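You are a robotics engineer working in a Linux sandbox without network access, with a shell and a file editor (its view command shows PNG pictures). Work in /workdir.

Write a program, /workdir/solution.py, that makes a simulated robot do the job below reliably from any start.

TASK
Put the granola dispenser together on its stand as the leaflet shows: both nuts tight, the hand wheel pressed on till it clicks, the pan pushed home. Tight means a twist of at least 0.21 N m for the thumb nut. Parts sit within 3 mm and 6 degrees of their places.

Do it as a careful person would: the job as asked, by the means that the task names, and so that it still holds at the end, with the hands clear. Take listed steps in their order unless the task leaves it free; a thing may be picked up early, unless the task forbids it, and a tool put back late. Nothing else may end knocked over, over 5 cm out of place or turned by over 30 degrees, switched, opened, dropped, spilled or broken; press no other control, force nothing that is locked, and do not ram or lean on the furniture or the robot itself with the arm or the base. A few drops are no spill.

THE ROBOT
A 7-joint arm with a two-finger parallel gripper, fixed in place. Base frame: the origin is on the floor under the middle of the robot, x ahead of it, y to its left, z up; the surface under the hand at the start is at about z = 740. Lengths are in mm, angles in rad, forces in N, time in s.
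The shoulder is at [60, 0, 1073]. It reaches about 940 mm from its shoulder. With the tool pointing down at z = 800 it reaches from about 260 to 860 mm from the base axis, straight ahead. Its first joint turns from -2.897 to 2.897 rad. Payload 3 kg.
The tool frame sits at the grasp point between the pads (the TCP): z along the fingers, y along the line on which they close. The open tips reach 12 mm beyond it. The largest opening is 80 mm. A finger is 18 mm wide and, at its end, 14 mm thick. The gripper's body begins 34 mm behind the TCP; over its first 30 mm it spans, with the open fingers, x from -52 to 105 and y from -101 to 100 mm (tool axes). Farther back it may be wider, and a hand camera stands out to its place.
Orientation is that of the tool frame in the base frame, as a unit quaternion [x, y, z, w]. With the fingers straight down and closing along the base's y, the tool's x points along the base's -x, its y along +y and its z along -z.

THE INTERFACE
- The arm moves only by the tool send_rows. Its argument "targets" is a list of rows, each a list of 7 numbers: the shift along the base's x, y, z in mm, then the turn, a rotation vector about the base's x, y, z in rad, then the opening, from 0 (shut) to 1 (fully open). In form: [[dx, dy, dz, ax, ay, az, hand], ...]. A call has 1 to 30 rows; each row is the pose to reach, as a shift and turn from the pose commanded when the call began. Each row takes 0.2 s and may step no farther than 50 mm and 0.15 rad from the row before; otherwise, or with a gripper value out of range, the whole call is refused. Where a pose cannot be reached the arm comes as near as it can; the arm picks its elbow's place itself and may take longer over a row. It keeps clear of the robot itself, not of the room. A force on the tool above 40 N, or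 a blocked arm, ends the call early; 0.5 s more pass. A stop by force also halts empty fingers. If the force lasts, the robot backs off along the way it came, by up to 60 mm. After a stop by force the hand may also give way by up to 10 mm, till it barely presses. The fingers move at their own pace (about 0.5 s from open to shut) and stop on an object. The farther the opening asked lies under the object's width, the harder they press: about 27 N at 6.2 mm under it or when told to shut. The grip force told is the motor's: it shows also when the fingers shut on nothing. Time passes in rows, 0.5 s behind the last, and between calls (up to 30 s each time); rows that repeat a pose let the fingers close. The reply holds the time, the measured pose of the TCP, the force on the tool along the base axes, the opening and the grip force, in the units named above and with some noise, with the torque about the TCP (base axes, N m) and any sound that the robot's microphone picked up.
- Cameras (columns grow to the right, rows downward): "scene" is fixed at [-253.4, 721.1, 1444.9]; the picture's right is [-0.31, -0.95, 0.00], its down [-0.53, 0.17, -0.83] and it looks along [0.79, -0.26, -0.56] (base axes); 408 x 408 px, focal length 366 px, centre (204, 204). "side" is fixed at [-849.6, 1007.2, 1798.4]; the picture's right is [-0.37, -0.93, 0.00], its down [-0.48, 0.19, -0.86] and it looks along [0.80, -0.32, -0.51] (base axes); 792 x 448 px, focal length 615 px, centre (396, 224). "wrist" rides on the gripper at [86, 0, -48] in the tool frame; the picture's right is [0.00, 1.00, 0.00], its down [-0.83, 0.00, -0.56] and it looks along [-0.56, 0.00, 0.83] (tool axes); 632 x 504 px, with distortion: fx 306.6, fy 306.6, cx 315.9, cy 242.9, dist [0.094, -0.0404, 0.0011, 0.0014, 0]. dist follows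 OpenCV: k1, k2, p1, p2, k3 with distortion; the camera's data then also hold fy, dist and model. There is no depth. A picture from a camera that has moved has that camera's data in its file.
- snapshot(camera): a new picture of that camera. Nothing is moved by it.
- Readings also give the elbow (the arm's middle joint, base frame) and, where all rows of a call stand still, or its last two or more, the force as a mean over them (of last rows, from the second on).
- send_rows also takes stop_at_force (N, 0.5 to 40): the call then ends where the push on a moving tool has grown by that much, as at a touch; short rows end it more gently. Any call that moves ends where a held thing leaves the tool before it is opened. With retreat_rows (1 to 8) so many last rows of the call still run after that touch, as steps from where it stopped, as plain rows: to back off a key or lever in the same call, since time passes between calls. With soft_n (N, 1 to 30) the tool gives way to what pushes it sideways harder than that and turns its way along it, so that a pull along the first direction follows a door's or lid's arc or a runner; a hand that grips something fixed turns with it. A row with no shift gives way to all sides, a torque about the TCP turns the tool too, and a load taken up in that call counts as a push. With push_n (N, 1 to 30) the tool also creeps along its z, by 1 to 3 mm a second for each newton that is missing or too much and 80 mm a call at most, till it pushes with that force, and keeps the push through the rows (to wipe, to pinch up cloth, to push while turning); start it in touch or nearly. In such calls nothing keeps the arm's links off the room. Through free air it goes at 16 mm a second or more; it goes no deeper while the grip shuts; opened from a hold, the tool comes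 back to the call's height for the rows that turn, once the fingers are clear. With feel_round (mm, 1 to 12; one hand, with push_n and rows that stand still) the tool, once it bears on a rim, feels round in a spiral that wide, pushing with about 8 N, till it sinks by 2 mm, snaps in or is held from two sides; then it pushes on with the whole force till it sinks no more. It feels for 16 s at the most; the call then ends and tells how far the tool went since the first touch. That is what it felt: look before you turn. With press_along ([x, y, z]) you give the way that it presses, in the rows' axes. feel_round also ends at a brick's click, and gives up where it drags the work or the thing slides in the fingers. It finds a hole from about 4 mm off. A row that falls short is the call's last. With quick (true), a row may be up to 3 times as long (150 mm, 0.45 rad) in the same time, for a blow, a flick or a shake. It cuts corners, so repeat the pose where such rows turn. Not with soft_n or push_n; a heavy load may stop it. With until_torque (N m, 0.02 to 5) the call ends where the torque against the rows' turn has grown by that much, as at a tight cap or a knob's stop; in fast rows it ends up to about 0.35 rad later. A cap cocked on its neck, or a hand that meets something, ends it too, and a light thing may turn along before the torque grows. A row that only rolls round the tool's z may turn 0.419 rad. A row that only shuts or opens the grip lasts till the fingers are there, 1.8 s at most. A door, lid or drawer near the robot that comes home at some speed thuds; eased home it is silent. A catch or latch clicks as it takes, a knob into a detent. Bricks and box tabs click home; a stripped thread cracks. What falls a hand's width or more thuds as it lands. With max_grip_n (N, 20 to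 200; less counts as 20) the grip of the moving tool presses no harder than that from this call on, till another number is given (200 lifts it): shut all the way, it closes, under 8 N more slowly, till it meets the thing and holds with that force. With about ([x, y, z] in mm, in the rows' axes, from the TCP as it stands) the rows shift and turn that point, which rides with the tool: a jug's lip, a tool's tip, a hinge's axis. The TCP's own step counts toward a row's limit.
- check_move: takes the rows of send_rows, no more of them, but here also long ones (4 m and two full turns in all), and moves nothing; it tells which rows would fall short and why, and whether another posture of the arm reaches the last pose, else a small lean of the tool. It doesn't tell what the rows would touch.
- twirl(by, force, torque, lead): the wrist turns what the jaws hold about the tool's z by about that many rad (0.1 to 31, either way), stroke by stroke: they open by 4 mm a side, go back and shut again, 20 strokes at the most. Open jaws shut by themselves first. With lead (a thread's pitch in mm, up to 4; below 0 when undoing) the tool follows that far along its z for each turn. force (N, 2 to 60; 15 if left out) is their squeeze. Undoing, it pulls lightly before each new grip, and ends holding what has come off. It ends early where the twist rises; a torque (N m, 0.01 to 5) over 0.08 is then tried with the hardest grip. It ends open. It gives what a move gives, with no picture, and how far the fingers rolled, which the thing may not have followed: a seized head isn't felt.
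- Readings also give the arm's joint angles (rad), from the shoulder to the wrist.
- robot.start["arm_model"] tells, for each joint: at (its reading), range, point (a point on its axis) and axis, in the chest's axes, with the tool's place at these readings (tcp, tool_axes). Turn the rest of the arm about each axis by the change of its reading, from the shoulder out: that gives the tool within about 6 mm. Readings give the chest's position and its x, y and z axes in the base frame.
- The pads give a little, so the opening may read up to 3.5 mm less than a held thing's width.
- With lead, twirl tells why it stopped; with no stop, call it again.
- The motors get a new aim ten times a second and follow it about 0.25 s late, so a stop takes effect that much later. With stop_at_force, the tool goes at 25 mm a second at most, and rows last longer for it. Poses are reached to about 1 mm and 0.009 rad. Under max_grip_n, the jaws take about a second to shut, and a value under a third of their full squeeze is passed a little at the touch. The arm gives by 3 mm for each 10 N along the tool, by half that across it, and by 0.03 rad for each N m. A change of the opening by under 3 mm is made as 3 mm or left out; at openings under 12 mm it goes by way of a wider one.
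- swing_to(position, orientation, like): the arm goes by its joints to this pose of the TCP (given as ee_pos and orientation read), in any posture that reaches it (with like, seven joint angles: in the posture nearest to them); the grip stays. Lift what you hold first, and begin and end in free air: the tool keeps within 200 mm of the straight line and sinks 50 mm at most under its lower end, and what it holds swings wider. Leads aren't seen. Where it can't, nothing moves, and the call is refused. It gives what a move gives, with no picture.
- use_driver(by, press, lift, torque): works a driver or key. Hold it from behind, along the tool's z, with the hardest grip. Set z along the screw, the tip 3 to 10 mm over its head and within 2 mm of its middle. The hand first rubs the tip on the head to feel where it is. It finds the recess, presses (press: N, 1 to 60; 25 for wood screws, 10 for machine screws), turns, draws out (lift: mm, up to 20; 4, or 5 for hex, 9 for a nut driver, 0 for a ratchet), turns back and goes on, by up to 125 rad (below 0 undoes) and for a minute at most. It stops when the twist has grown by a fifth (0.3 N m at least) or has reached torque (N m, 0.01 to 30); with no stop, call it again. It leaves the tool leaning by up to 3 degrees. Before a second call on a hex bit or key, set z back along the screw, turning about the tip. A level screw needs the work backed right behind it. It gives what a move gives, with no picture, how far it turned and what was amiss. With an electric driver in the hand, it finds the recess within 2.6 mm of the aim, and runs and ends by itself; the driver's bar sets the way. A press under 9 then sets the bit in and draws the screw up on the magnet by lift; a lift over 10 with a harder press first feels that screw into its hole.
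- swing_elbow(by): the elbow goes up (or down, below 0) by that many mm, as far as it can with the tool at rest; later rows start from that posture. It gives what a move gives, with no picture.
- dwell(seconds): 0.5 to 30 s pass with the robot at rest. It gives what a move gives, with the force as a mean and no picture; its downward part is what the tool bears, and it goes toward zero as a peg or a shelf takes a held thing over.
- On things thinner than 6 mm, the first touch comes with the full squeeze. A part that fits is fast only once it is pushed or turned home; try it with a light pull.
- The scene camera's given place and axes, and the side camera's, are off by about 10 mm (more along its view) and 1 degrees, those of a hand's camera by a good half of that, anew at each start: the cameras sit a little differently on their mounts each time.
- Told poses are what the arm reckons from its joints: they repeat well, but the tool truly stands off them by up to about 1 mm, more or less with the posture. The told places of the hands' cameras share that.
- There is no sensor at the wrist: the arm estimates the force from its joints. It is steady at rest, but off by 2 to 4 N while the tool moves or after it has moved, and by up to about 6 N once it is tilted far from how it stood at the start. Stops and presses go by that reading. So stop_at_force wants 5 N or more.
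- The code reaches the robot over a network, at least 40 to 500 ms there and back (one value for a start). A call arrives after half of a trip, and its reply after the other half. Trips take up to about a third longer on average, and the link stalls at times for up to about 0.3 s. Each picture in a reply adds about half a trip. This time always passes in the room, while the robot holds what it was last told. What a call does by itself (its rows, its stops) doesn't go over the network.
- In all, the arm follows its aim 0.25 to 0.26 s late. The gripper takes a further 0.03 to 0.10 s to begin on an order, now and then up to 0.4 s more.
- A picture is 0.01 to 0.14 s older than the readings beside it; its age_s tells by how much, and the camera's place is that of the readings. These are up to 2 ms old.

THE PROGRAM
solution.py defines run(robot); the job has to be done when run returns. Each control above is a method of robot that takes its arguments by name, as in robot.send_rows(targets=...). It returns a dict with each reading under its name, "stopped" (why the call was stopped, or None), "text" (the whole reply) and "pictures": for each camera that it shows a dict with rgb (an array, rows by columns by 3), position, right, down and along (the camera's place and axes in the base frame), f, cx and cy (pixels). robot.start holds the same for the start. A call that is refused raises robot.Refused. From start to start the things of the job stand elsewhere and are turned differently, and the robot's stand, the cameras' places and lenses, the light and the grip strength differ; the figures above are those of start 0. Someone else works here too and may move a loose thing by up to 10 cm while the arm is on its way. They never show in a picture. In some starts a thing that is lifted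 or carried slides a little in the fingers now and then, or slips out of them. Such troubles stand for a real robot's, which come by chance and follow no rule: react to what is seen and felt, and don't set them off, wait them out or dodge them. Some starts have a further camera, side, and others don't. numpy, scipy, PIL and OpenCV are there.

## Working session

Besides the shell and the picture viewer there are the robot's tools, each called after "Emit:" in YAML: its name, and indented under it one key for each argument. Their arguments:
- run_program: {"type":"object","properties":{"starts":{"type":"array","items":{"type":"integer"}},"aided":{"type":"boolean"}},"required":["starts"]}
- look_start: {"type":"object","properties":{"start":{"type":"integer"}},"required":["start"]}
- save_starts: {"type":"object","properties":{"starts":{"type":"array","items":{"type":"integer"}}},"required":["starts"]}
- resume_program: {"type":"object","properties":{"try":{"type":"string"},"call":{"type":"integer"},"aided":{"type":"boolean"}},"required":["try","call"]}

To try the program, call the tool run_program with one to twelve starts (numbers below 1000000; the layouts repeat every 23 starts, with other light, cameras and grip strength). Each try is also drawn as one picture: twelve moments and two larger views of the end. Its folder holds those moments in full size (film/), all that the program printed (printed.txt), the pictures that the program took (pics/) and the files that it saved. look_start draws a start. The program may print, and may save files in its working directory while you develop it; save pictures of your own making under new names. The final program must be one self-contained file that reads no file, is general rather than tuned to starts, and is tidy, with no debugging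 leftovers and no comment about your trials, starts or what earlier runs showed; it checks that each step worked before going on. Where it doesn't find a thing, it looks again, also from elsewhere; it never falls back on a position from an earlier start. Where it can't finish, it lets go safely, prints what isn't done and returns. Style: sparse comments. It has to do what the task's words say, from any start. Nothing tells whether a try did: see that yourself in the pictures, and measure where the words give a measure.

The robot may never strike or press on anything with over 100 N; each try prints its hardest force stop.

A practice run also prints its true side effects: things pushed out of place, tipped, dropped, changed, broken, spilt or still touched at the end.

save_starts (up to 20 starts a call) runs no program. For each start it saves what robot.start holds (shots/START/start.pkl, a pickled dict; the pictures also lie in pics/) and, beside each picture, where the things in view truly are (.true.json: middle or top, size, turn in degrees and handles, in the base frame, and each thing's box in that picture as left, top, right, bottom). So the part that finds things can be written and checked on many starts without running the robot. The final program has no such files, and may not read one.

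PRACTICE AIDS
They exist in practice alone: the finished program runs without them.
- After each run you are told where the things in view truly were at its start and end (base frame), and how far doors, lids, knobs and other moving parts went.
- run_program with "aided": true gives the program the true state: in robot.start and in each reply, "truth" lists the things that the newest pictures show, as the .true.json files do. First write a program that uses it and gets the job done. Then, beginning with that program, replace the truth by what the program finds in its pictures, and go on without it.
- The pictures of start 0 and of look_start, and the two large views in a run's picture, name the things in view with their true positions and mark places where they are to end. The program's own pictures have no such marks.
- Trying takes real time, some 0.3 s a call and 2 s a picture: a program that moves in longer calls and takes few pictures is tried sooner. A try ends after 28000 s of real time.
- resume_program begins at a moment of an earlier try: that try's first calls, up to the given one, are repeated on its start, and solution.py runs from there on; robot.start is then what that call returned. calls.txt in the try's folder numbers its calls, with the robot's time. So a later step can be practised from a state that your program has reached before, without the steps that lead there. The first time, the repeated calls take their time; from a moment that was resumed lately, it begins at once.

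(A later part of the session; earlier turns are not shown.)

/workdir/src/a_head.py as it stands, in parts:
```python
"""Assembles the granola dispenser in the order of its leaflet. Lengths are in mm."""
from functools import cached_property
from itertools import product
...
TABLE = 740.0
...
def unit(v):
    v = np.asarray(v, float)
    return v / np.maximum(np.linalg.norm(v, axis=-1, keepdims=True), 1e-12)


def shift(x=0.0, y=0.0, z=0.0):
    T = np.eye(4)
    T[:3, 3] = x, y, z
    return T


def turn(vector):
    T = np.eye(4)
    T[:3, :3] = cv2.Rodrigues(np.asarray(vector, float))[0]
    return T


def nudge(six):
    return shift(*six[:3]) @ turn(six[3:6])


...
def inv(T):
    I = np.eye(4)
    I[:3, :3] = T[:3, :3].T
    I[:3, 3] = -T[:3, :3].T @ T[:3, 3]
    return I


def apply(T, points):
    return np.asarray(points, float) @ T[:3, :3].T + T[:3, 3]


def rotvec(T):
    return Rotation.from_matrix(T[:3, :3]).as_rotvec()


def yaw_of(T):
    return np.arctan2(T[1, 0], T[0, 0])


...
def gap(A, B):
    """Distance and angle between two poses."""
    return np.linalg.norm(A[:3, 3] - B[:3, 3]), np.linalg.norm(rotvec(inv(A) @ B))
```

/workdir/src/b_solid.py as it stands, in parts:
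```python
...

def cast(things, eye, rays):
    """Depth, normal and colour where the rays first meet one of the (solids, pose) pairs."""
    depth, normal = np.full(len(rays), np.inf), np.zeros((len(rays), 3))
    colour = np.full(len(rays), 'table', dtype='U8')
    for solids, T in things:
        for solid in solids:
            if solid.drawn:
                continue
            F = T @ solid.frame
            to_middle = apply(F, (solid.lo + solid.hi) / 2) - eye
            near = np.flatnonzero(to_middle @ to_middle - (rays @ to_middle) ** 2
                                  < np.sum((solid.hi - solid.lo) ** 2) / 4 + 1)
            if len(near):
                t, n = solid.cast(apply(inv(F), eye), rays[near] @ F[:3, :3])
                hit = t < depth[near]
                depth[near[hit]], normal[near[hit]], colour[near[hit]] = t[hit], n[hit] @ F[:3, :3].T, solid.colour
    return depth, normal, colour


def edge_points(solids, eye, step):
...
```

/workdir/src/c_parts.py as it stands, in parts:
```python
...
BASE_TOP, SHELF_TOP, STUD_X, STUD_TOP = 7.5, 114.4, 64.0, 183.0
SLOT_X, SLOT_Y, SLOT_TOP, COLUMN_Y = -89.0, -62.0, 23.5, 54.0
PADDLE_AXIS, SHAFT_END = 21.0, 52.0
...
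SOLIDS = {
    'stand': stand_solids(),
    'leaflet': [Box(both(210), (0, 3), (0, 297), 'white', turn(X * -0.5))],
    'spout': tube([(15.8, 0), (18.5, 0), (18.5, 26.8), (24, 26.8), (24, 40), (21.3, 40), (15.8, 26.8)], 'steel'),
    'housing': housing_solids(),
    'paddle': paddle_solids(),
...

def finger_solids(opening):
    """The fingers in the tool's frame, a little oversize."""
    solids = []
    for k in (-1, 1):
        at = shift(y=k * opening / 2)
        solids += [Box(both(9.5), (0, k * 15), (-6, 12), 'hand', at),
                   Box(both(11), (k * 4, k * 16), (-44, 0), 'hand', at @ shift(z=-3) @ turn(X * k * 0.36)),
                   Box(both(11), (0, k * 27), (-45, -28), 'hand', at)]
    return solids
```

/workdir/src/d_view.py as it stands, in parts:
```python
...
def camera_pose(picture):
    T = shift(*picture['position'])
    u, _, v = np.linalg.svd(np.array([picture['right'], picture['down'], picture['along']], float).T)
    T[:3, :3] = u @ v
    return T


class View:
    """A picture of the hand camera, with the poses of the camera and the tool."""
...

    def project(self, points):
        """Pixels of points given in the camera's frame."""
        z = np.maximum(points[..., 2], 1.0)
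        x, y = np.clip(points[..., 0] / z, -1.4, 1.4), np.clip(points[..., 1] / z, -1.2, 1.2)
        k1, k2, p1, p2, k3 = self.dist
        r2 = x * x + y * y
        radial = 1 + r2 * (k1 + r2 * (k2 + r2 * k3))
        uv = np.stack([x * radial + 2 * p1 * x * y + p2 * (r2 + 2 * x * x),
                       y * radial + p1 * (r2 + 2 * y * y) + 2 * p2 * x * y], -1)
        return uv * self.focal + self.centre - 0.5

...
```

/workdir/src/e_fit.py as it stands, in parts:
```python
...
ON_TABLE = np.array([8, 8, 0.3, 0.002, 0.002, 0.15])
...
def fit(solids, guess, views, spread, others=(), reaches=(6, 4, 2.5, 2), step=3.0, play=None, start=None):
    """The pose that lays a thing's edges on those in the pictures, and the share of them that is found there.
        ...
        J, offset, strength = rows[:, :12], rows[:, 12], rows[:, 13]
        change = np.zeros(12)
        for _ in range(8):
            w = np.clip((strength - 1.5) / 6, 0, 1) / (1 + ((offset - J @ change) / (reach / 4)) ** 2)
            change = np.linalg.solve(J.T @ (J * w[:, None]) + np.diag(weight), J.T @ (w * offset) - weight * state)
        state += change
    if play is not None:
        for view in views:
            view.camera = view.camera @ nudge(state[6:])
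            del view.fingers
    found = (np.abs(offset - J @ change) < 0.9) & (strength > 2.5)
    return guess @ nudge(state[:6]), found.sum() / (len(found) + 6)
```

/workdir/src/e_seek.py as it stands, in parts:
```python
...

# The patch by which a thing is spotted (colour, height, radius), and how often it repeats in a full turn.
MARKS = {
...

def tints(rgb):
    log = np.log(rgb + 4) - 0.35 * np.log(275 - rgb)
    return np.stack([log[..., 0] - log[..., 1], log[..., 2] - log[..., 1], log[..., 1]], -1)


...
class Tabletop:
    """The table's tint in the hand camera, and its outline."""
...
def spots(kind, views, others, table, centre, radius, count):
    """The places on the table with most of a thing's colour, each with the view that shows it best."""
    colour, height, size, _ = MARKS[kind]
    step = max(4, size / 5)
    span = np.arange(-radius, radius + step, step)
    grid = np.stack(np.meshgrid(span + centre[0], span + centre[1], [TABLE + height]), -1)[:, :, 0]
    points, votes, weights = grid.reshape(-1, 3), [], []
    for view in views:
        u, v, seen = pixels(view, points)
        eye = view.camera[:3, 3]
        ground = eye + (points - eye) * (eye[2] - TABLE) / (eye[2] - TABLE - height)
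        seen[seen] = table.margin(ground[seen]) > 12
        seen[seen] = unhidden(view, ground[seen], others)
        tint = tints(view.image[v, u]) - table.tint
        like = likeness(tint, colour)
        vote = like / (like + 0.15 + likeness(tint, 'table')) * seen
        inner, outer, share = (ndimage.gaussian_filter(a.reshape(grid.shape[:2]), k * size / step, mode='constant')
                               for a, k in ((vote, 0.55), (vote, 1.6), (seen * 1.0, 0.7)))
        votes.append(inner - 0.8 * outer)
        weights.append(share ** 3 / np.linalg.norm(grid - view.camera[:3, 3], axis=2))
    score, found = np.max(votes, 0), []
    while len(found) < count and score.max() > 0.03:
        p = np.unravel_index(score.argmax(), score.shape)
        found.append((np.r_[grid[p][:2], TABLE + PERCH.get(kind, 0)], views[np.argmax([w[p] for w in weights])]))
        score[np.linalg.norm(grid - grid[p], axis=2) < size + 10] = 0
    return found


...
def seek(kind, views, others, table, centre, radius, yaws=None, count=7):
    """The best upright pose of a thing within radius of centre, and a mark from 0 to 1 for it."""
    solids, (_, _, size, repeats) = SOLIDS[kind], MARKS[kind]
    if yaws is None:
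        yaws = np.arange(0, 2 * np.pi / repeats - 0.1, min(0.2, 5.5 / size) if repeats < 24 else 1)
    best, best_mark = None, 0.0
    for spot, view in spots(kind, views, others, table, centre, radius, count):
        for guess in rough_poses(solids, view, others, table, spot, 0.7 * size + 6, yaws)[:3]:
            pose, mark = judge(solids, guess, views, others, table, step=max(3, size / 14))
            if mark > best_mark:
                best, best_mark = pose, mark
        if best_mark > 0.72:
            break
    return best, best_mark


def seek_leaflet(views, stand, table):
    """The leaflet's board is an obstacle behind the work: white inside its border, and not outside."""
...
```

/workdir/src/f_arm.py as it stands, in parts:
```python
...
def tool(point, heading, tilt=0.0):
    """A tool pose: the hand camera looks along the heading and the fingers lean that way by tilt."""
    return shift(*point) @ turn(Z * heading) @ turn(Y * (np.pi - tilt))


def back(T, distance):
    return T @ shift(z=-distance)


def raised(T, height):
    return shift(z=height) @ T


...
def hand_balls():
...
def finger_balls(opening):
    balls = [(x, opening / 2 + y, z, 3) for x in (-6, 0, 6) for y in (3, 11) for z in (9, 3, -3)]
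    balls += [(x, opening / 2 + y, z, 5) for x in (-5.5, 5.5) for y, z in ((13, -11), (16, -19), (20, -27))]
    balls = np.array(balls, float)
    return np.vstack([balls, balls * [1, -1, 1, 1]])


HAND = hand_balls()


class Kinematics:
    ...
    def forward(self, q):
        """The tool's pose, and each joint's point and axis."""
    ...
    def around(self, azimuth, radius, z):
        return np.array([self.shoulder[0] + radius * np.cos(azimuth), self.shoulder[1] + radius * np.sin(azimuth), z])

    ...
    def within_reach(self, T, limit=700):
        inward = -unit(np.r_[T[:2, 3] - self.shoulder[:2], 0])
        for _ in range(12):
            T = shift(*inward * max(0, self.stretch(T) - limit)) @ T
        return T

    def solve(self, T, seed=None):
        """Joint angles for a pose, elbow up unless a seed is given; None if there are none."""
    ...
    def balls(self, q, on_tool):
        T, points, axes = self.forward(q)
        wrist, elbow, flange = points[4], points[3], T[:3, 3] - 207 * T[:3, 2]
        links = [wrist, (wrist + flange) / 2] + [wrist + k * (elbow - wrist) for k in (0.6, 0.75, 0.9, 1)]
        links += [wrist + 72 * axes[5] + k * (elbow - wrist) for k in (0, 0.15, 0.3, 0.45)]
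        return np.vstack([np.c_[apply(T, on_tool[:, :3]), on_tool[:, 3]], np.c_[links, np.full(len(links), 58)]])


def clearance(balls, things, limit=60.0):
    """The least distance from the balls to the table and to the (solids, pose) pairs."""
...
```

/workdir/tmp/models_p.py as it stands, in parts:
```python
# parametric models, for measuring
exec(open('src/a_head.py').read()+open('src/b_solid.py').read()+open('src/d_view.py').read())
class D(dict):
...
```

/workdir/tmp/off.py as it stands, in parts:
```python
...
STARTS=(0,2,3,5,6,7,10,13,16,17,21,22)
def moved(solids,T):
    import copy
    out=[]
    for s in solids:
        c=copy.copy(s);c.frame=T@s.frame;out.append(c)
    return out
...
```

```bash
cd /workdir && cat > src/g_move.py <<'E'


# ---------------------------------------------------------------- moving

class Failed(Exception):
    """A step that didn't work."""


def blend(A, B, k):
    T = turn(rotvec(B @ inv(A)) * k) @ A
    T[:3, 3] = A[:3, 3] + (B[:3, 3] - A[:3, 3]) * k
    return T


def paced(poses, step, swing):
    """Resamples a run of poses into rows that speed up and slow down gently."""
    lengths = [max(d / step, a / swing) for d, a in map(gap, poses[:-1], poses[1:])]
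    marks = np.r_[0, np.cumsum(np.maximum(lengths, 1e-6))]
    ramp = 3 if step > 8 else 1
    n = int(marks[-1] + ramp) if marks[-1] > 1 / ramp else 1
    speed = np.minimum(1, (np.minimum(np.arange(n), np.arange(n)[::-1]) + 1) / ramp)
    rows = []
    for s in np.cumsum(speed) / speed.sum() * marks[-1]:
        i = min(np.searchsorted(marks, s), len(poses) - 1)
        rows.append(blend(poses[i - 1], poses[i], (s - marks[i - 1]) / (marks[i] - marks[i - 1])))
    return rows


class Arm:
    """Keeps the measured pose, the commanded one (aim), and the hand camera's told and true mounts."""

    def __init__(self, robot):
        self.robot, self.kin, self.grip = robot, Kinematics(robot.start), 1.0
        self.note(robot.start)
        self.told_mount = self.mount = inv(self.pose) @ camera_pose(robot.start['pictures']['wrist'])

    def note(self, reply):
        self.reply = reply
        self.pose = shift(*reply['ee_pos'])
        self.pose[:3, :3] = Rotation.from_quat(reply['orientation']).as_matrix()
        self.aim = self.pose
        self.joints, self.opening = np.array(reply['joint angles']), reply['opening']
        self.force = np.array(reply['contact_force'])
        return reply

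    def send(self, poses, **options):
        """Runs through the poses; False if the arm was stopped or fell short."""
        for first in range(0, len(poses), 30):
            part = poses[first:first + 30]
            rows = [[*map(float, T[:3, 3] - self.aim[:3, 3]), *map(float, rotvec(T @ inv(self.aim))), self.grip]
                    for T in part]
            reply = self.note(self.robot.send_rows(targets=rows, **options))
            distance, angle = gap(self.pose, part[-1])
            if reply['stopped'] or ('out of reach' in reply['text'] and distance > 3):
                return False
            if np.linalg.norm(self.force) > 4 and 'push_n' not in options:
                self.aim = part[-1]
            elif distance < 1.6 and angle < 0.02:
                self.aim = blend(part[-1], self.pose, 0.25)
        return True

    def line(self, T, step=20.0, **options):
        return self.send(paced([self.aim, T], step, min(0.1, step / 80)), **options)

    def set_opening(self, opening, **options):
        self.grip = float(np.clip(opening / 80, 0, 1))
        self.send([self.aim] * 3, **options)

    def take_posture(self, joints):
        try:
            self.note(self.robot.swing_to(position=self.aim[:3, 3].tolist(), like=joints.tolist(),
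                                          orientation=Rotation.from_matrix(self.aim[:3, :3]).as_quat().tolist()))
        except self.robot.Refused:
            pass

    def snapshot(self):
        picture = self.robot.snapshot(camera='wrist')['pictures']['wrist']
        self.pose = camera_pose(picture) @ inv(self.told_mount)
        return View(picture, self.pose, self.pose @ self.mount, self.opening)
E
cat > src/h_cell.py <<'E'


# ---------------------------------------------------------------- the work place

def kind(name):
    return name.split()[-1]


def turns(name):
    """The turns about its axis that leave a thing as it was."""
    repeats = REPEATS[kind(name)]
    return [turn(Z * 2 * np.pi * k / repeats) for k in range(repeats)]


class Cell:
    """What stands where, and the arm's ways between it."""

    def __init__(self, robot):
        self.arm = Arm(robot)
        self.kin = self.arm.kin
        self.poses, self.mounted = {}, {}
        self.held = self.in_hand = self.table = None

    def things(self, *without):
        poses = {**self.poses, **{name: self.poses['stand'] @ T for name, T in self.mounted.items()}}
        return [(SOLIDS[kind(name)], T) for name, T in poses.items() if name not in without]

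    def on_tool(self):
        balls = [HAND, finger_balls(self.arm.opening)]
        if self.held:
            points = apply(self.in_hand, edge_points(SOLIDS[kind(self.held)], Z * 1e4, 10)[0])
            balls.append(np.c_[points, np.ones(len(points))])
        return np.vstack(balls)

    def routes(self, start, goal):
        def hub(T, radius, z):
            azimuth = self.kin.azimuth(T[:3, 3])
            return shift(*self.kin.around(azimuth, radius, z) - T[:3, 3]) @ T

        def above(T, z):
            return self.kin.within_reach(raised(T, max(0, z - T[2, 3])))

        yield []
        top = max(start[2, 3], goal[2, 3])
        for height in (0, 40, 90, 150, 230):
            for vias in ([above(start, top + height)], [above(goal, top + height)],
                         [above(start, top + height), above(goal, top + height)]):
                yield vias
            for lead in ([], [above(start, start[2, 3] + 60)], [back(start, 60)]):
                z = max(top + height, TABLE + 180)
                yield lead + [hub(start, 500, z), hub(goal, 500, z)]
                yield lead + [hub(start, 500, z), hub(goal, 500, z), back(goal, 60)]

    def plan(self, goal, margin):
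        on_tool, things = self.on_tool(), self.things()
        first, last = self.kin.solve(self.arm.aim), self.kin.solve(goal)
        if first is None or abs(first[6] - self.arm.joints[6]) > 2:
            first = self.kin.solve(self.arm.aim, self.arm.joints)
        if first is None or last is None:
            return None
        ends = [(self.kin.forward(q)[0], clearance(self.kin.balls(q, on_tool), things)) for q in (first, last)]

        def is_clear(q):
            T = self.kin.forward(q)[0]
            need = min(margin, *(room - 2 + 0.15 * gap(T, end)[0] for end, room in ends))
            return clearance(self.kin.balls(q, on_tool), things, margin + 1) >= need

        for vias in self.routes(self.arm.aim, goal):
            stops = [first, *map(self.kin.solve, vias), last]
            if any(q is None for q in stops):
                continue
            path = [q for a, b in zip(stops, stops[1:])
                    for q in np.linspace(a, b, int(np.abs((b - a) * [1, 1, 1, 1, .5, .5, .2]).max() / 0.03) + 2)[1:]]
            if all(map(is_clear, path[::5] + path)):
                return path
        return None

    def travel(self, goal):
        """Goes to a pose by a way that keeps clear of everything known."""
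        path = self.plan(goal, 30) or self.plan(goal, 12)
        if not path:
            raise Failed('no free way')
        poses = [self.arm.aim] + [self.kin.forward(q)[0] for q in path[:-1]] + [goal]
        self.move(paced(poses, 30 if self.held else 40, 0.12))
        if np.abs(self.arm.joints - path[-1]).max() > 0.4:
            self.arm.take_posture(path[-1])

    def move(self, poses):
        if not self.arm.send(poses):
            raise Failed(f"the arm was stopped ({self.arm.reply['stopped'] or 'out of reach'})")

    def line(self, T, step=20.0):
        self.move(paced([self.arm.aim, T], step, min(0.1, step / 80)))

    def viewpoint(self, point, swing, tilt, distance):
        """The tool pose that aims the camera at a point."""
        T = tool(np.zeros(3), self.kin.azimuth(point) + swing, tilt)
        return self.kin.within_reach(shift(*point - apply(T @ self.arm.mount, Z * distance)) @ T)

    def look_from(self, T):
        self.travel(T)
        return self.arm.snapshot()

    def overview(self, azimuth, radius=500):
        return [self.look_from(tool(self.kin.around(a, radius, TABLE + 370), a, 0.0))
                for a in azimuth + np.array([-0.42, 0, 0.42])]

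    def find_stand(self):
        scene = self.arm.robot.start['pictures']['scene']
        eye, along = np.array(scene['position']), np.array(scene['along'])
        first = self.kin.azimuth(eye + along * (TABLE - eye[2]) / along[2])
        for azimuth in first + np.array([0, 0.15, -0.8, 0.8]):
            views = self.overview(azimuth)
            self.table = Tabletop(views)
            for view in views[1], views[0], views[2]:
                ahead = self.kin.azimuth(view.tool[:3, 3])
                pose, mark = seek('stand', [view], [], self.table, self.kin.around(ahead, 700, 0), 280,
                                  yaws=ahead - np.pi / 2 + np.arange(-0.8, 0.81, 0.08), count=4)
                if mark > 0.5 and self.calibrate(pose, views, (14, 10, 6, 4, 3, 2)):
                    return views
        raise Failed('the stand was not found')

    def calibrate(self, guess, views, reaches):
        """Fits the stand together with the hand camera's mount."""
        for view in views:
            view.place_camera(view.tool @ self.arm.mount)
        pose, share = fit(SOLIDS['stand'], guess, views, ON_TABLE * [2, 2, 2, 1, 1, 1], reaches=reaches,
                          play=np.array([6, 6, 6, 0.012, 0.012, 0.012]))
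        if share > 0.55:
            self.poses['stand'], self.arm.mount = pose, inv(views[0].tool) @ views[0].camera
        return share > 0.55

    def survey(self):
        views = self.find_stand()
        self.poses['leaflet'] = seek_leaflet(views, self.poses['stand'], self.table)[0]
        middle = apply(self.poses['stand'], Z * 90)
        close = [self.look_from(self.viewpoint(middle, *way))
                 for way in ((2.7, -0.5, 290), (1.3, -0.2, 290), (0, 0.25, 300), (-1.4, -0.2, 290))]
        if not self.calibrate(self.poses['stand'], views + close, (10, 6, 4, 3, 2, 2)):
            raise Failed('the stand was not seen well')
        for name in ('paddle', 'tag', 'collar', 'hopper', 'lid', 'cover', 'housing', 'pan', 'spout', 'wheel',
                     'left nut', 'right nut'):
            self.search(name, views, self.poses['stand'][:3, 3], 520)

    def search(self, name, views, centre, radius):
        """Notes where a loose part stands in the views; False if it isn't seen."""
        holder = HOLDERS.get(name)
        pose, mark = seek(holder or kind(name), views, self.things(name, holder), self.table, centre, radius)
        if mark < 0.45:
            return False
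        if holder:
            self.poses[holder], pose = pose, raised(pose, PERCH[name])
        self.poses[name] = pose
        return True
E
python - <<'E'
s=open('src/d_view.py').read()
s=s.replace('''    def project(self''','''    def place_camera(self, camera):
        self.camera = camera
        self.__dict__.pop('fingers', None)

    def project(self''')
open('src/d_view.py','w').write(s)
s=open('src/e_fit.py').read()
s=s.replace('''            view.camera = view.camera @ nudge(state[6:])
            del view.fingers
''','''            view.place_camera(view.camera @ nudge(state[6:]))
''')
open('src/e_fit.py','w').write(s)
s=open('src/e_seek.py').read()
a=s.index("# The patch by");b=s.index('def tints')
s=s[:a]+'''# The patch by which a thing is spotted: colour, height and radius.
MARKS = {
    'stand': ('grey', 40, 70), 'spout': ('steel', 35, 22), 'housing': ('white', 28, 42), 'paddle': ('red', 25, 20),
    'cover': ('white', 22, 38), 'nut': ('steel', 13, 12), 'wheel': ('black', 20, 16), 'collar': ('green', 20, 26),
    'drainer': ('wood', 18, 36), 'lid': ('black', 11, 45), 'block': ('yellow', 26, 20), 'pan': ('steel', 5, 40),
}


'''+s[b:]
s=s.replace("colour, height, size, _ = MARKS[kind]","colour, height, size = MARKS[kind]")
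s=s.replace("TABLE + PERCH.get(kind, 0)]","TABLE]")
s=s.replace("    solids, (_, _, size, repeats) = SOLIDS[kind], MARKS[kind]\n","    solids, size, repeats = SOUGHT.get(kind, SOLIDS[kind]), MARKS[kind][2], REPEATS[kind]\n")
open('src/e_seek.py','w').write(s)
s=open('src/c_parts.py').read()
s=s.replace('''

def finger_solids''','''
# How often a thing's shape repeats in a full turn; round ones count as 24.
REPEATS = {'spout': 24, 'housing': 2, 'paddle': 1, 'cover': 2, 'nut': 24, 'wheel': 24, 'collar': 24, 'hopper': 24,
           'lid': 24, 'tag': 1, 'pan': 1, 'stand': 1, 'block': 2, 'drainer': 4}

# The tag and the hopper wait in wooden blocks, this far above the table.
HOLDERS = {'tag': 'block', 'hopper': 'drainer'}
PERCH = {'tag': 4.0, 'hopper': 3.0}
SOUGHT = {holder: SOLIDS[holder] + moved(SOLIDS[part], shift(z=PERCH[part])) for part, holder in HOLDERS.items()}


def finger_solids''')
open('src/c_parts.py','w').write(s)
s=open('src/b_solid.py').read()
s=s.replace('''def cast(things''','''def moved(solids, T):
    copies = [copy(solid) for solid in solids]
    for solid in copies:
        solid.frame = T @ solid.frame
    return copies


def cast(things''')
open('src/b_solid.py','w').write(s)
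s=open('src/a_head.py').read()
s=s.replace('from functools','from copy import copy\nfrom functools')
open('src/a_head.py','w').write(s)
E
cat > src/i_grips.py <<'E'


# ---------------------------------------------------------------- grips and seats

class Grip:
    """A tool pose in a part's frame, the part's width there, and the room left on each side of it."""

    def __init__(self, point, heading, tilt, width, room, cost=0.0):
        self.pose, self.width, self.room = tool(point, heading, np.radians(tilt)), width, room
        self.cost = cost + abs(tilt) / 25


def leaning(point, headings, tilts, width, room, floor):
    """Grips at each heading and tilt, raised so that the fingers' corners stay above the floor."""
    return [Grip((*point[:2], max(point[2], floor + 12 * np.cos(a) + 8.7 * abs(np.sin(a)))), heading, tilt, width, room)
            for heading in headings for tilt in tilts for a in [np.radians(tilt)]]


LENGTHWISE, CROSSWISE = (0, np.pi), (np.pi / 2, -np.pi / 2)
SLIGHT, STEEP = (0, 10, -10, 20, -20), (0, 10, 15, 20, 25, 30, 35, -10, -20, -25, -30, -35, -40, -45)

GRIPS = {
    'spout': leaning((0, 0, 40), [0], SLIGHT, 48, 9, 28.5),
    'housing': leaning((0, 0, 28), LENGTHWISE, SLIGHT, 58, 9, 2),
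    'paddle': leaning((0, 0, 45), CROSSWISE, SLIGHT, 25.6, 6, 31),
    'cover': leaning((0, 0, 16), LENGTHWISE, SLIGHT, 58, 9, 2),
    'nut': leaning((0, 0, 14), [0], [0], 27.2, 9, 2),
    'wheel': leaning((0, 0, 18), [0], (-40, -45, -35), 36.6, 9, 2.5),
    'collar': leaning((0, 0, 26), [0], SLIGHT, 56, 9, 15),
    'hopper': leaning((0, 51, 104), [0], STEEP, 2.5, 10, 0) + leaning((0, -51, 104), [0], STEEP, 2.5, 10, 0),
    'lid': leaning((0, 0, 28), [0], STEEP, 21.8, 9, 16.5),
    'tag': leaning((0, 0, 34), CROSSWISE, STEEP, 50, 8, 19),
    'pan': leaning((0, -60.5, 0), [np.pi / 2], (10, 15, 20), 26, 8, 2),
}

AXLE = SHELF_TOP + 36.2
SEATS = {
    'spout': shift(z=SHELF_TOP - 26.8), 'housing': shift(z=SHELF_TOP), 'paddle': shift(z=AXLE - PADDLE_AXIS),
    'cover': shift(z=158.4), 'left nut': shift(-STUD_X, 0, 166), 'right nut': shift(STUD_X, 0, 166),
    'wheel': shift(0, -36, AXLE) @ turn(X * np.pi / 2), 'collar': shift(z=184.6), 'hopper': shift(z=185),
    'lid': shift(z=289.2), 'tag': shift(SLOT_X, SLOT_Y, BASE_TOP), 'pan': shift(0, 4, BASE_TOP),
}
E
cat > src/j_hand.py <<'E'


# ---------------------------------------------------------------- picking and placing

class Handler(Cell):
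    def pose_cost(self, T, opening, things, way=None):
        """How awkward a tool pose is, with the last stretch of its way in; inf if it can't be taken."""
        q = self.kin.solve(T)
        if q is None:
            return np.inf
        body, tips = 20, 3
        for distance in (0, 12, 30, 55):
            at = back(T, distance) if way is None else shift(*way * distance) @ T
            joints = self.kin.solve(at, q)
            if joints is None:
                return np.inf
            fingers = finger_balls(opening)
            body = clearance(self.kin.balls(joints, HAND), things, body)
            tips = clearance(np.c_[apply(at, fingers[:, :3]), fingers[:, 3]], things, tips)
            if body < 2.5 or tips < 0.5:
                return np.inf
        stretch = max(0, self.kin.stretch(T) - 685) / 14
        stop = max(0, 0.3 - min((q - self.kin.low).min(), (self.kin.high - q).min())) * 8
        return 12 / body + (3 - tips) * 0.5 + stretch ** 2 + stop + 0.15 * abs(q[6])

    def best_turn(self, name, pose, grip_pose, opening, things, way=None):
        """The cheapest of a part's equal poses for this grip, with its cost."""
        things = things + [(SOLIDS[kind(name)], pose)]
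        options = [pose @ T for T in turns(name)]
        costs = [self.pose_cost(T @ grip_pose, opening, things, way) for T in options]
        return min(costs), options[int(np.argmin(costs))]

    def choose_grip(self, name, target, grips):
        """The grip that serves best both where the part is and at the target, and the tool pose for it."""
        best, choice, things = np.inf, None, self.things(name)
        for grip in sorted(grips, key=lambda g: g.cost):
            if grip.cost + 1.2 > best:
                break
            cost, pose = self.best_turn(name, self.poses[name], grip.pose, grip.width + 2 * grip.room, things)
            if cost + grip.cost < best:
                cost += grip.cost + self.best_turn(name, target, grip.pose, grip.width + 8, things, target[:3, 2])[0]
                if cost < best:
                    best, choice = cost, (grip, pose)
        if choice is None:
            raise Failed('no grip within reach')
        return choice
E
cat > tmp/g1.py <<'E'
exec(open('tmp/off.py').read())
W=pickle.load(open('tmp/worlds.pkl','rb'))
class R: pass
names=sys.argv[1:] or list(SEATS)
for s in STARTS:
    r=R();r.start=pickle.load(open(f'shots/{s}/start.pkl','rb'))
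    h=Handler(r);_,tr=survey(s)
    tr['left nut']=tr.pop('nut');tr['right nut']=tr.pop('nut2')
    h.poses={**tr,'stand':W[s][0]['stand'],'leaflet':W[s][0]['leaflet']};out=[];t=time.time()
    for n in SEATS:
        if n in names:
          tg=h.poses['stand']@(shift(y=-40)@SEATS[n] if n=='pan' else SEATS[n])
          rr=np.hypot(h.poses[n][0,3]-60,h.poses[n][1,3])
          try:
            g,P=h.choose_grip(n,tg,GRIPS[kind(n)])
            c1=h.best_turn(n,h.poses[n],g.pose,g.width+2*g.room,h.things(n))[0];c2=h.best_turn(n,tg,g.pose,g.width+8,h.things(n),tg[:3,2])[0]
            out.append(f'{n} r{rr:.0f} t{np.degrees(np.arcsin(-g.pose[2,0])):.0f} {c1:.1f}/{c2:.1f}')
          except Failed: out.append(f'{n} r{rr:.0f} NONE')
        del h.poses[n];h.mounted[n]=SEATS[n]
    print(s,' | '.join(out),round(time.time()-t))
E
python tmp/g1.py
```

```text
0 spout r547 t0 0.6/1.3 | housing r612 t0 0.8/1.6 | paddle r726 NONE | cover r711 t0 1.4/1.4 | left nut r648 t0 1.1/0.8 | right nut r710 t0 1.1/0.8 | wheel r585 t-35 0.6/0.8 | collar r614 t0 0.6/0.6 | hopper r774 t0 0.6/0.6 | lid r843 t30 0.6/0.7 | tag r807 NONE | pan r830 NONE 13
2 spout r568 t0 0.6/1.3 | housing r600 t0 0.8/1.6 | paddle r699 t0 0.6/0.6 | cover r717 t0 1.4/1.4 | left nut r647 t0 1.1/0.8 | right nut r786 t0 3.7/0.8 | wheel r675 t-35 0.7/0.8 | collar r507 t0 0.6/0.6 | hopper r831 t0 1.1/0.6 | lid r880 t-40 4.1/0.9 | tag r797 t35 0.9/2.9 | pan r831 NONE 14
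3 spout r555 t0 0.6/1.3 | housing r636 t0 0.8/1.6 | paddle r712 t-10 1.9/0.6 | cover r728 NONE | left nut r614 t0 1.1/0.8 | right nut r704 t0 1.1/0.8 | wheel r695 t-35 0.7/0.8 | collar r597 t0 0.6/0.6 | hopper r783 t0 0.6/0.6 | lid r868 t-40 1.8/0.9 | tag r797 NONE | pan r813 NONE 12
5 spout r562 t0 0.6/1.3 | housing r592 t0 0.9/1.6 | paddle r712 t0 1.9/0.6 | cover r716 t0 1.3/1.4 | left nut r623 t0 1.1/0.8 | right nut r795 t0 6.0/0.8 | wheel r620 t-35 0.7/0.8 | collar r616 t0 0.7/0.6 | hopper r769 t0 0.6/0.6 | lid r857 t-35 1.3/0.9 | tag r811 NONE | pan r826 NONE 13
6 spout r510 t0 0.6/1.4 | housing r650 t0 0.7/1.6 | paddle r724 t0 0.7/0.6 | cover r761 t0 1.5/1.4 | left nut r516 t0 1.1/0.8 | right nut r562 t0 1.1/0.8 | wheel r605 t-35 0.6/0.8 | collar r456 t0 0.6/0.6 | hopper r823 t0 0.8/0.6 | lid r802 t15 0.6/0.9 | tag r818 t35 0.8/3.0 | pan r872 NONE 12
7 spout r504 t0 0.6/1.3 | housing r636 t0 0.9/1.6 | paddle r700 t0 0.7/0.6 | cover r728 NONE | left nut r670 t0 1.1/0.8 | right nut r795 t0 6.0/0.8 | wheel r632 t-35 0.6/0.8 | collar r546 t0 0.6/0.6 | hopper r860 t20 1.5/0.7 | lid r858 t30 1.6/0.7 | tag r788 NONE | pan r824 NONE 15
10 spout r485 t0 0.6/1.3 | housing r615 t0 0.9/1.6 | paddle r732 NONE | cover r744 NONE | left nut r719 t0 1.1/0.8 | right nut r791 t0 4.8/0.8 | wheel r579 t-35 0.6/0.8 | collar r568 t0 0.6/0.6 | hopper r766 t0 0.6/0.6 | lid r888 t-45 6.2/1.2 | tag r839 NONE | pan r828 NONE 10
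13 spout r511 t0 0.6/1.3 | housing r535 t0 0.9/1.6 | paddle r717 t0 1.4/0.6 | cover r684 t0 1.4/1.4 | left nut r718 t0 1.1/0.8 | right nut r644 t0 1.1/0.8 | wheel r588 t-35 0.6/0.8 | collar r575 t0 0.6/0.6 | hopper r806 t0 0.8/0.6 | lid r841 t25 0.8/0.8 | tag r827 NONE | pan r810 NONE 11
16 spout r555 t0 0.6/1.4 | housing r641 t0 0.9/1.6 | paddle r738 t20 1.6/0.6 | cover r747 t0 1.4/1.4 | left nut r713 t0 1.1/0.8 | right nut r638 t0 1.1/0.8 | wheel r687 t-35 0.8/0.8 | collar r485 t0 0.6/0.6 | hopper r779 t0 0.6/0.6 | lid r861 t-40 1.2/0.9 | tag r835 NONE | pan r839 NONE 11
17 spout r497 t0 0.6/1.3 | housing r627 t0 0.9/1.6 | paddle r727 t20 2.2/0.7 | cover r735 t0 1.4/1.4 | left nut r654 t0 1.1/0.8 | right nut r712 t0 1.1/0.8 | wheel r675 t-35 1.2/0.8 | collar r562 t0 0.6/0.6 | hopper r774 t0 0.6/0.6 | lid r879 t-40 3.7/0.9 | tag r833 NONE | pan r843 NONE 11
21 spout r539 t0 0.6/1.3 | housing r629 t0 0.8/1.6 | paddle r715 t0 0.6/0.6 | cover r737 t0 1.4/1.4 | left nut r665 t0 1.1/0.8 | right nut r756 t0 1.1/0.8 | wheel r609 t-35 0.6/0.8 | collar r536 t0 0.6/0.6 | hopper r787 t0 0.7/0.6 | lid r855 t30 1.1/0.7 | tag r860 t35 1.0/2.9 | pan r842 NONE 13
22 spout r567 t0 0.6/1.3 | housing r480 t0 0.9/1.6 | paddle r709 t0 0.6/0.6 | cover r667 t0 1.3/1.4 | left nut r676 t0 1.1/0.8 | right nut r730 t0 1.1/0.8 | wheel r683 t-35 0.7/0.8 | collar r611 t0 0.6/0.6 | hopper r790 t0 0.7/0.6 | lid r855 t30 1.2/0.7 | tag r803 t35 0.7/2.9 | pan r841 NONE 12
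```

```bash
cd /workdir && python - <<'E'
s=open('src/i_grips.py').read()
a=s.index('class Grip');b=s.index('AXLE =')
s=s[:a]+'''class Grip:
    """A tool pose in a part's frame, the part's width there, and the opening with which to come."""

    def __init__(self, pose, width, opening, cost, hold=0.0):
        self.pose, self.width, self.opening, self.cost, self.hold = pose, width, opening, cost, hold


def pinches(point, headings, tilts, width, floor, cost=0.0):
    """Grips at each heading and tilt, raised so that the fingers' corners stay above the floor."""
    grips = []
    for heading, tilt, room in product(headings, np.radians(tilts), (8, 4)):
        z = max(point[2], floor + 12 * np.cos(tilt) + 8.7 * abs(np.sin(tilt)))
        grips.append(Grip(tool((*point[:2], z), heading, tilt), width, width + 2 * room,
                          cost + 2.3 * abs(tilt) + (8 - room) / 4))
    return grips


LENGTHWISE, CROSSWISE = (0, np.pi), (np.pi / 2, -np.pi / 2)
SLIGHT, STEEP = (0, 10, -10, 20, -20), (0, 10, 20, 25, 30, 35, -10, -20, -30, -35, -40, -45, -50, -55)

GRIPS = {
    'spout': pinches((0, 0, 40), [0], SLIGHT, 48, 28.5),
    'housing': pinches((0, 0, 29), LENGTHWISE, SLIGHT, 58, 2),
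    'paddle': pinches((0, 0, 44), CROSSWISE, SLIGHT, 25.6, 31) + pinches((0, 0, 42), LENGTHWISE, [0], 47.4, 30, 1),
    'cover': pinches((0, 0, 28), LENGTHWISE, SLIGHT, 58, 2),
    'nut': pinches((0, 0, 15), [0], [0], 27.2, 2),
    'wheel': pinches((0, 0, 18), [0], (-40, -45), 36.6, 2.5),
    'collar': pinches((0, 0, 26), [0], SLIGHT, 56, 15),
    'hopper': pinches((0, 51, 104), [0], STEEP, 2.5, 0) + pinches((0, -51, 104), [0], STEEP, 2.5, 0),
    'lid': pinches((0, 0, 28), [0], STEEP, 21.8, 16.5),
    'tag': pinches((-16, 0, 37), [0], (5, 10, 15, 20, 30), 3.6, 20)
    + pinches((-16, 0, 37), [np.pi], (-10, -20, -30), 3.6, 20),
    'pan': pinches((0, -60.5, 0), [np.pi / 2], (10, 15, 20), 26, 2),
}

# Holds by which a thing that can't be taken where it stands is slid over the table; the block is only caged.
DRAWS = {name: pinches((0, 0, z), headings, STEEP, width, 2.5) for name, z, headings, width in (
    ('spout', 18, [0], 37), ('housing', 18, LENGTHWISE, 58), ('cover', 16, LENGTHWISE, 58), ('nut', 14, [0], 27.2),
    ('wheel', 17, [0], 36.6), ('collar', 20, [0], 56), ('paddle', 24, CROSSWISE, 46.4))}
DRAWS['lid'] = GRIPS['lid']
DRAWS['pan'] = [grip for y, width in ((-58.5, 22), (48.8, 2.5))
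                for grip in pinches((0, y, 0), LENGTHWISE, STEEP, width, 3.5)]
DRAWS['block'] = [Grip(shift(z=3 + 12 * np.cos(a) + 38 * abs(np.sin(a))) @ turn(X * a) @ tool((0, 0, 0), heading),
                       36, 56, 3 * abs(a), 50) for heading in LENGTHWISE for a in np.radians((0, 6, 12, 18))]

'''+s[b:]
open('src/i_grips.py','w').write(s)
s=open('src/j_hand.py').read()
s=s.replace("grip.width + 2 * grip.room","grip.opening")
open('src/j_hand.py','w').write(s)
s=open('tmp/g1.py').read()
s=s.replace("g.width+2*g.room","g.opening")
s=s.replace("          except Failed: out.append(f'{n} r{rr:.0f} NONE')","""          except Failed:
            o=f'{n} r{rr:.0f} NONE'
            P0=h.poses[n];hold=HOLDERS.get(n);B0=h.poses.get(hold)
            u=-unit(np.r_[P0[:2,3]-[60,0],0])
            for d in (15,30,45,60,80,110,150):
                h.poses[n]=shift(*u*d)@P0
                if hold: h.poses[hold]=shift(*u*d)@B0
                try: g,P=h.choose_grip(n,tg,GRIPS[kind(n)]);o+=f' d{d} t{np.degrees(np.arcsin(-g.pose[2,0])):.0f}';break
                except Failed: pass
            h.poses[n]=P0
            if hold: h.poses[hold]=B0
            m=hold or n
            cs=[(round(g.cost+h.pose_cost(h.poses[m]@g.pose,g.opening,h.things()),1),i) for i,g in enumerate(DRAWS[m])]
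            o+=f' draw{min(cs)} at {(inv(h.poses["stand"])@P0)[:2,3].round()} {np.degrees(yaw_of(inv(h.poses["stand"])@P0)):.0f}'
            out.append(o)""")
open('tmp/g1.py','w').write(s)
E
python tmp/g1.py paddle cover tag pan | sed 's/np.float64//g'
```

```text
0 paddle r726 t0 0.8/1.5 | cover r711 t0 0.8/0.8 | tag r807 t-30 4.9/0.7 | pan r830 NONE draw((1.8), 4) at [-351.  107.] 96 2
2 paddle r699 t0 0.6/0.6 | cover r717 t0 0.8/0.8 | tag r797 NONE d60 t-20 draw((1.8), 6) at [-204.  100.] -28 | pan r831 NONE draw((2.1), 6) at [-351.  107.] 103 1
3 paddle r712 t-10 1.9/0.8 | cover r728 t0 0.8/0.8 | tag r797 t-30 3.5/0.7 | pan r813 NONE draw((1.7), 2) at [-323.   97.] 88 2
5 paddle r712 t0 1.9/0.6 | cover r716 t0 0.8/0.8 | tag r811 t-30 8.0/0.7 | pan r826 NONE draw((1.8), 4) at [-333.  108.] 89 1
6 paddle r724 t0 0.7/0.6 | cover r761 t0 0.8/0.8 | tag r818 NONE d30 t5 draw((2.1), 7) at [-212.  106.] 3 | pan r872 NONE draw((2.9), 46) at [-375.   97.] 90 1
7 paddle r700 t0 0.7/0.6 | cover r728 t0 0.8/0.8 | tag r788 t-30 0.8/0.7 | pan r824 NONE draw((1.8), 4) at [-341.  103.] 85 1
10 paddle r732 t0 0.8/1.5 | cover r744 t0 0.8/0.8 | tag r839 NONE d60 t5 draw((5.4), 7) at [-136.  147.] -10 | pan r828 NONE draw((1.8), 4) at [-354.  106.] 92 1
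13 paddle r717 t0 1.4/0.6 | cover r684 t0 0.8/0.8 | tag r827 t-30 5.7/0.7 | pan r810 NONE draw((1.7), 2) at [-315.   96.] 91 2
16 paddle r738 t20 1.6/0.6 | cover r747 t0 0.8/0.8 | tag r835 NONE d60 t5 draw((inf), 0) at [-137.  135.] -10 | pan r839 NONE draw((1.9), 4) at [-312.   96.] 90 1
17 paddle r727 t20 2.2/0.7 | cover r735 t0 0.8/0.8 | tag r833 NONE d45 t5 draw((3.5), 7) at [-144.  140.] -7 | pan r843 NONE draw((2.1), 4) at [-377.  113.] 89 1
21 paddle r715 t0 0.6/0.6 | cover r737 t0 0.8/0.8 | tag r860 NONE d60 t5 draw((inf), 0) at [-202.  164.] 5 | pan r842 NONE draw((1.9), 4) at [-340.  123.] 76 1
22 paddle r709 t0 0.6/0.6 | cover r667 t0 0.7/0.8 | tag r803 NONE d15 t5 draw((1.9), 2) at [-217.  104.] 2 | pan r841 NONE draw((2.2), 6) at [-367.  112.] 101 1
```

```bash
cd /workdir && cat > tmp/g2.py <<'E'
exec(open('tmp/off.py').read())
W=pickle.load(open('tmp/worlds.pkl','rb'))
class R: pass
for s in STARTS:
    r=R();r.start=pickle.load(open(f'shots/{s}/start.pkl','rb'))
    h=Handler(r);_,tr=survey(s)
    h.poses={k:tr[k] for k in ('tag','block','drainer','pan')};h.poses.update(stand=W[s][0]['stand'],leaflet=W[s][0]['leaflet'])
    h.mounted={n:SEATS[n] for n in list(SEATS)[:-2]}
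    tg=h.poses['stand']@SEATS['tag'];P=tr['tag'];out=[]
    for lean in (0,5,10,15,20,25):
        res=[]
        for hd,t in [(0,t) for t in (5,10,15,20,30)]+[(np.pi,-t) for t in (5,10,20,30,40)]:
            G=tool((-16,0,37),hd,np.radians(t))
            c2=h.pose_cost(tg@G,11,h.things('tag','pan'),Z)
            GL=shift(-16,0,37)@turn(X*np.radians(lean))@tool((0,0,0),hd,np.radians(t))
            c1=h.pose_cost(P@GL,24,h.things('tag'))
            res.append((round(float(c1+c2),1),t))
        out.append(f'{lean}:{min(res)}')
    print(s,(inv(h.poses["stand"])@P)[:2,3].round(),round(np.degrees(yaw_of(inv(h.poses["stand"])@P))),*out)
E
python tmp/g2.py
```

```text
0 [-155.  114.] 13 0:(5.6, -30) 5:(2.6, -30) 10:(1.5, -30) 15:(1.5, -40) 20:(1.4, -40) 25:(1.5, -30)
2 [-204.  100.] -28 0:(inf, -40) 5:(inf, -40) 10:(inf, -40) 15:(inf, -40) 20:(9.5, -20) 25:(6.7, -20)
3 [-168.  103.] 12 0:(4.3, -30) 5:(1.9, -30) 10:(1.5, -40) 15:(1.5, -40) 20:(1.4, -40) 25:(1.5, -30)
5 [-124.  119.] 11 0:(8.8, -30) 5:(3.8, -30) 10:(1.8, -30) 15:(1.5, -40) 20:(1.6, -40) 25:(2.1, -40)
6 [-212.  106.] 3 0:(inf, -40) 5:(inf, -40) 10:(10.1, 5) 15:(7.7, 5) 20:(6.1, -20) 25:(4.5, -20)
7 [-175.   94.] 21 0:(1.5, -40) 5:(1.5, -40) 10:(1.5, -40) 15:(1.5, -40) 20:(1.4, -40) 25:(1.5, -30)
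10 [-136.  147.] -10 0:(inf, -40) 5:(inf, -40) 10:(inf, -40) 15:(11.3, 5) 20:(7.2, 5) 25:(7.2, -20)
13 [-155.  134.] 23 0:(5.5, -40) 5:(2.8, -40) 10:(1.7, -40) 15:(1.5, -40) 20:(1.5, -40) 25:(1.5, -30)
16 [-137.  135.] -10 0:(inf, -40) 5:(inf, -40) 10:(inf, -40) 15:(inf, -40) 20:(inf, -40) 25:(10.5, -20)
17 [-144.  140.] -7 0:(inf, -40) 5:(inf, -40) 10:(inf, -40) 15:(7.6, 5) 20:(5.3, 5) 25:(5.2, 5)
21 [-202.  164.] 5 0:(inf, -40) 5:(inf, -40) 10:(inf, -40) 15:(inf, -40) 20:(inf, -40) 25:(5.7, 5)
22 [-217.  104.] 2 0:(inf, -40) 5:(5.5, 5) 10:(3.6, 5) 15:(2.5, -30) 20:(1.5, -30) 25:(1.5, -30)
```

```bash
cd /workdir && python - <<'E'
s=open('src/i_grips.py').read()
a=s.index("DRAWS['block']");b=s.index('AXLE =')
s=s[:a]+'''DRAWS['block'] = pinches((0, 0, 14), CROSSWISE, STEEP + (5, 15, -15), 70, 2)

'''+s[b:]
s=s.replace("; the block is only caged","").replace("opening, cost, hold=0.0):\n        self.pose, self.width, self.opening, self.cost, self.hold = pose, width, opening, cost, hold","opening, cost):\n        self.pose, self.width, self.opening, self.cost = pose, width, min(opening, 80), cost")
s=s.replace("(-10, -20, -30), 3.6","(-10, -20, -30, -40), 3.6")
open('src/i_grips.py','w').write(s)
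E
cat > src/j_hand.py <<'E'


# ---------------------------------------------------------------- choosing grips

class Planner(Cell):
    def pose_cost(self, T, opening, things, way=None):
        """How awkward a tool pose is, with the last stretch of its way in; inf if it can't be taken."""
        q = self.kin.solve(T)
        if q is None:
            return np.inf
        body, tips, fingers = 20, 3, finger_balls(opening)
        for distance in (0, 12, 30, 55):
            at = back(T, distance) if way is None else shift(*way * distance) @ T
            joints = self.kin.solve(at, q)
            if joints is None:
                return np.inf
            body = clearance(self.kin.balls(joints, HAND), things, body)
            tips = clearance(placed(at, fingers), things, tips)
            if body < 2.5 or tips < 0.5:
                return np.inf
        stretch = max(0, self.kin.stretch(T) - 690) / 16
        stop = max(0, 0.3 - min((q - self.kin.low).min(), (self.kin.high - q).min())) * 8
        return 12 / body + (3 - tips) * 0.5 + stretch ** 2 + stop + 0.15 * abs(q[6])

    def best_turn(self, name, pose, grip_pose, opening, things, way=None):
        """The cheapest of a part's equal poses for this grip, with its cost."""
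        things = things + [(SOLIDS[kind(name)], pose)]
        options = [pose @ T for T in turns(name)]
        costs = [self.pose_cost(T @ grip_pose, opening, things, way) for T in options]
        return min(costs), options[int(np.argmin(costs))]

    def choose_grip(self, name, pose, target, things, limit=np.inf):
        """The cost of the grip that serves best both at the part's pose and at its target, and that grip."""
        best = limit, None, None
        for grip in sorted(GRIPS[kind(name)], key=lambda g: g.cost):
            if grip.cost + 1.2 > best[0]:
                break
            cost, turned = self.best_turn(name, pose, grip.pose, grip.opening, things)
            if cost + grip.cost < best[0]:
                cost += self.best_turn(name, target, grip.pose, grip.width + 8, self.things(name), target[:3, 2])[0]
                if cost + grip.cost < best[0]:
                    best = cost + grip.cost, grip, turned
        return best

    def choose_draw(self, name, target):
        """A hold on a part or its block, and a slide over the table after which the part can be taken."""
        mover = HOLDERS.get(name, name)
        start, things = self.poses[mover], self.things(name, mover)
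        holds = []
        for grip in DRAWS.get(kind(mover), []):
            cost, pose = self.best_turn(mover, start, grip.pose, grip.opening, self.things(mover))
            holds.append((cost + grip.cost, grip, pose))
        holds = sorted((hold for hold in holds if hold[0] < np.inf), key=lambda hold: hold[0])[:4]
        body = body_balls(SOUGHT.get(mover, SOLIDS[kind(mover)]))
        inward, best = self.kin.azimuth(start[:3, 3]) + np.pi, (np.inf, None, None, None)
        lengths, spins = ((40, 25), (0, 0.2, 0.4)) if mover != name else ((70, 110, 150, 35), (0, 0.5, -0.5))
        for spin, swerve, length in product(spins, (0, -0.5, 0.5, -1, 1), lengths):
            way = length * np.array([np.cos(inward + swerve), np.sin(inward + swerve), 0])
            slides = [shift(*start[:3, 3] + k * way) @ turn(Z * k * spin) @ shift(*-start[:3, 3])
                      for k in np.linspace(0, 1, 7)[1:]]
            if any(clearance(placed(raised(T @ start, 5), body), things) < 3.9 for T in slides):
                continue
            for cost, grip, pose in holds:
                cost = max(cost, *(grip.cost + self.pose_cost(T @ pose @ grip.pose, grip.opening, things)
                                   for T in slides[1::2]))
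                if cost < best[0]:
                    rest = things + [(SOLIDS[mover], slides[-1] @ start)] if mover != name else things
                    cost += self.choose_grip(name, slides[-1] @ self.poses[name], target, rest, best[0] - cost)[0]
                    if cost < best[0] - 0.3:
                        best = cost, grip, pose, slides[-1]
                    break
        return best
E
python - <<'E'
s=open('/workdir/src/f_arm.py').read()
s=s.replace('''HAND = hand_balls()
''','''def body_balls(solids):
    points = edge_points(solids, Z * 1e4, 10)[0]
    return np.c_[points, np.ones(len(points))]


def placed(T, balls):
    return np.c_[apply(T, balls[:, :3]), balls[:, 3]]


HAND = hand_balls()
''')
s=s.replace("np.c_[apply(T, on_tool[:, :3]), on_tool[:, 3]]","placed(T, on_tool)")
open('/workdir/src/f_arm.py','w').write(s)
s=open('/workdir/src/h_cell.py').read()
s=s.replace('''            points = apply(self.in_hand, edge_points(SOLIDS[kind(self.held)], Z * 1e4, 10)[0])
            balls.append(np.c_[points, np.ones(len(points))])
''','''            balls.append(placed(self.in_hand, body_balls(SOLIDS[kind(self.held)])))
''')
open('/workdir/src/h_cell.py','w').write(s)
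E
cat > tmp/g1.py <<'E'
exec(open('tmp/off.py').read())
W=pickle.load(open('tmp/worlds.pkl','rb'))
class R: pass
names=sys.argv[1:] or list(SEATS)
tl=lambda g:f't{np.degrees(np.arcsin(-g.pose[2,0])):.0f}'
for s in STARTS:
    r=R();r.start=pickle.load(open(f'shots/{s}/start.pkl','rb'))
    h=Planner(r);_,tr=survey(s)
    tr['left nut']=tr.pop('nut');tr['right nut']=tr.pop('nut2')
    h.poses={**tr,'stand':W[s][0]['stand'],'leaflet':W[s][0]['leaflet']};out=[];t=time.time()
    for n in list(SEATS)[:-2]+['pan','tag']:
        if n in names:
          tg=h.poses['stand']@(shift(y=-40)@SEATS[n] if n=='pan' else SEATS[n])
          rr=np.hypot(h.poses[n][0,3]-60,h.poses[n][1,3])
          c,g,P=h.choose_grip(n,h.poses[n],tg,h.things(n))
          o=f'{n} r{rr:.0f} {c:.1f}'+(' '+tl(g) if g else '')
          if c>7:
            c,g,P,S=h.choose_draw(n,tg)
            o+=f' draw {c:.1f}'
            if g: o+=f' {tl(g)} {(inv(h.poses["stand"])@S@P-inv(h.poses["stand"])@P)[:2,3].round()} {yaw_of(S):.1f}'
          out.append(o)
        del h.poses[n];h.mounted[n]=SEATS[n]
    print(s,' | '.join(out),round(time.time()-t))
E
python tmp/g1.py tag pan
```

```text
0 pan r830 inf draw inf | tag r807 4.9 t-30 4
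2 pan r831 inf draw inf | tag r797 inf draw 6.5 t25 [  4. -40.] 0.4 8
3 pan r813 inf draw inf | tag r797 4.0 t-30 4
5 pan r826 inf draw inf | tag r811 7.5 t-30 draw inf 5
6 pan r872 inf draw inf | tag r818 inf draw 5.4 t25 [ -8. -39.] 0.4 9
7 pan r824 inf draw inf | tag r788 2.8 t-30 4
10 pan r828 inf draw inf | tag r839 inf draw 10.7 t-15 [-19. -35.] 0.4 7
13 pan r810 inf draw inf | tag r827 5.3 t-40 4
16 pan r839 inf draw inf | tag r835 inf draw inf 5
17 pan r843 inf draw inf | tag r833 inf draw 8.9 t15 [  1. -25.] 0.4 8
21 pan r842 inf draw inf | tag r860 inf draw 10.0 t-35 [-16. -37.] 0.4 9
22 pan r841 inf draw inf | tag r803 inf draw 5.1 t25 [  4. -40.] 0.2 11
```

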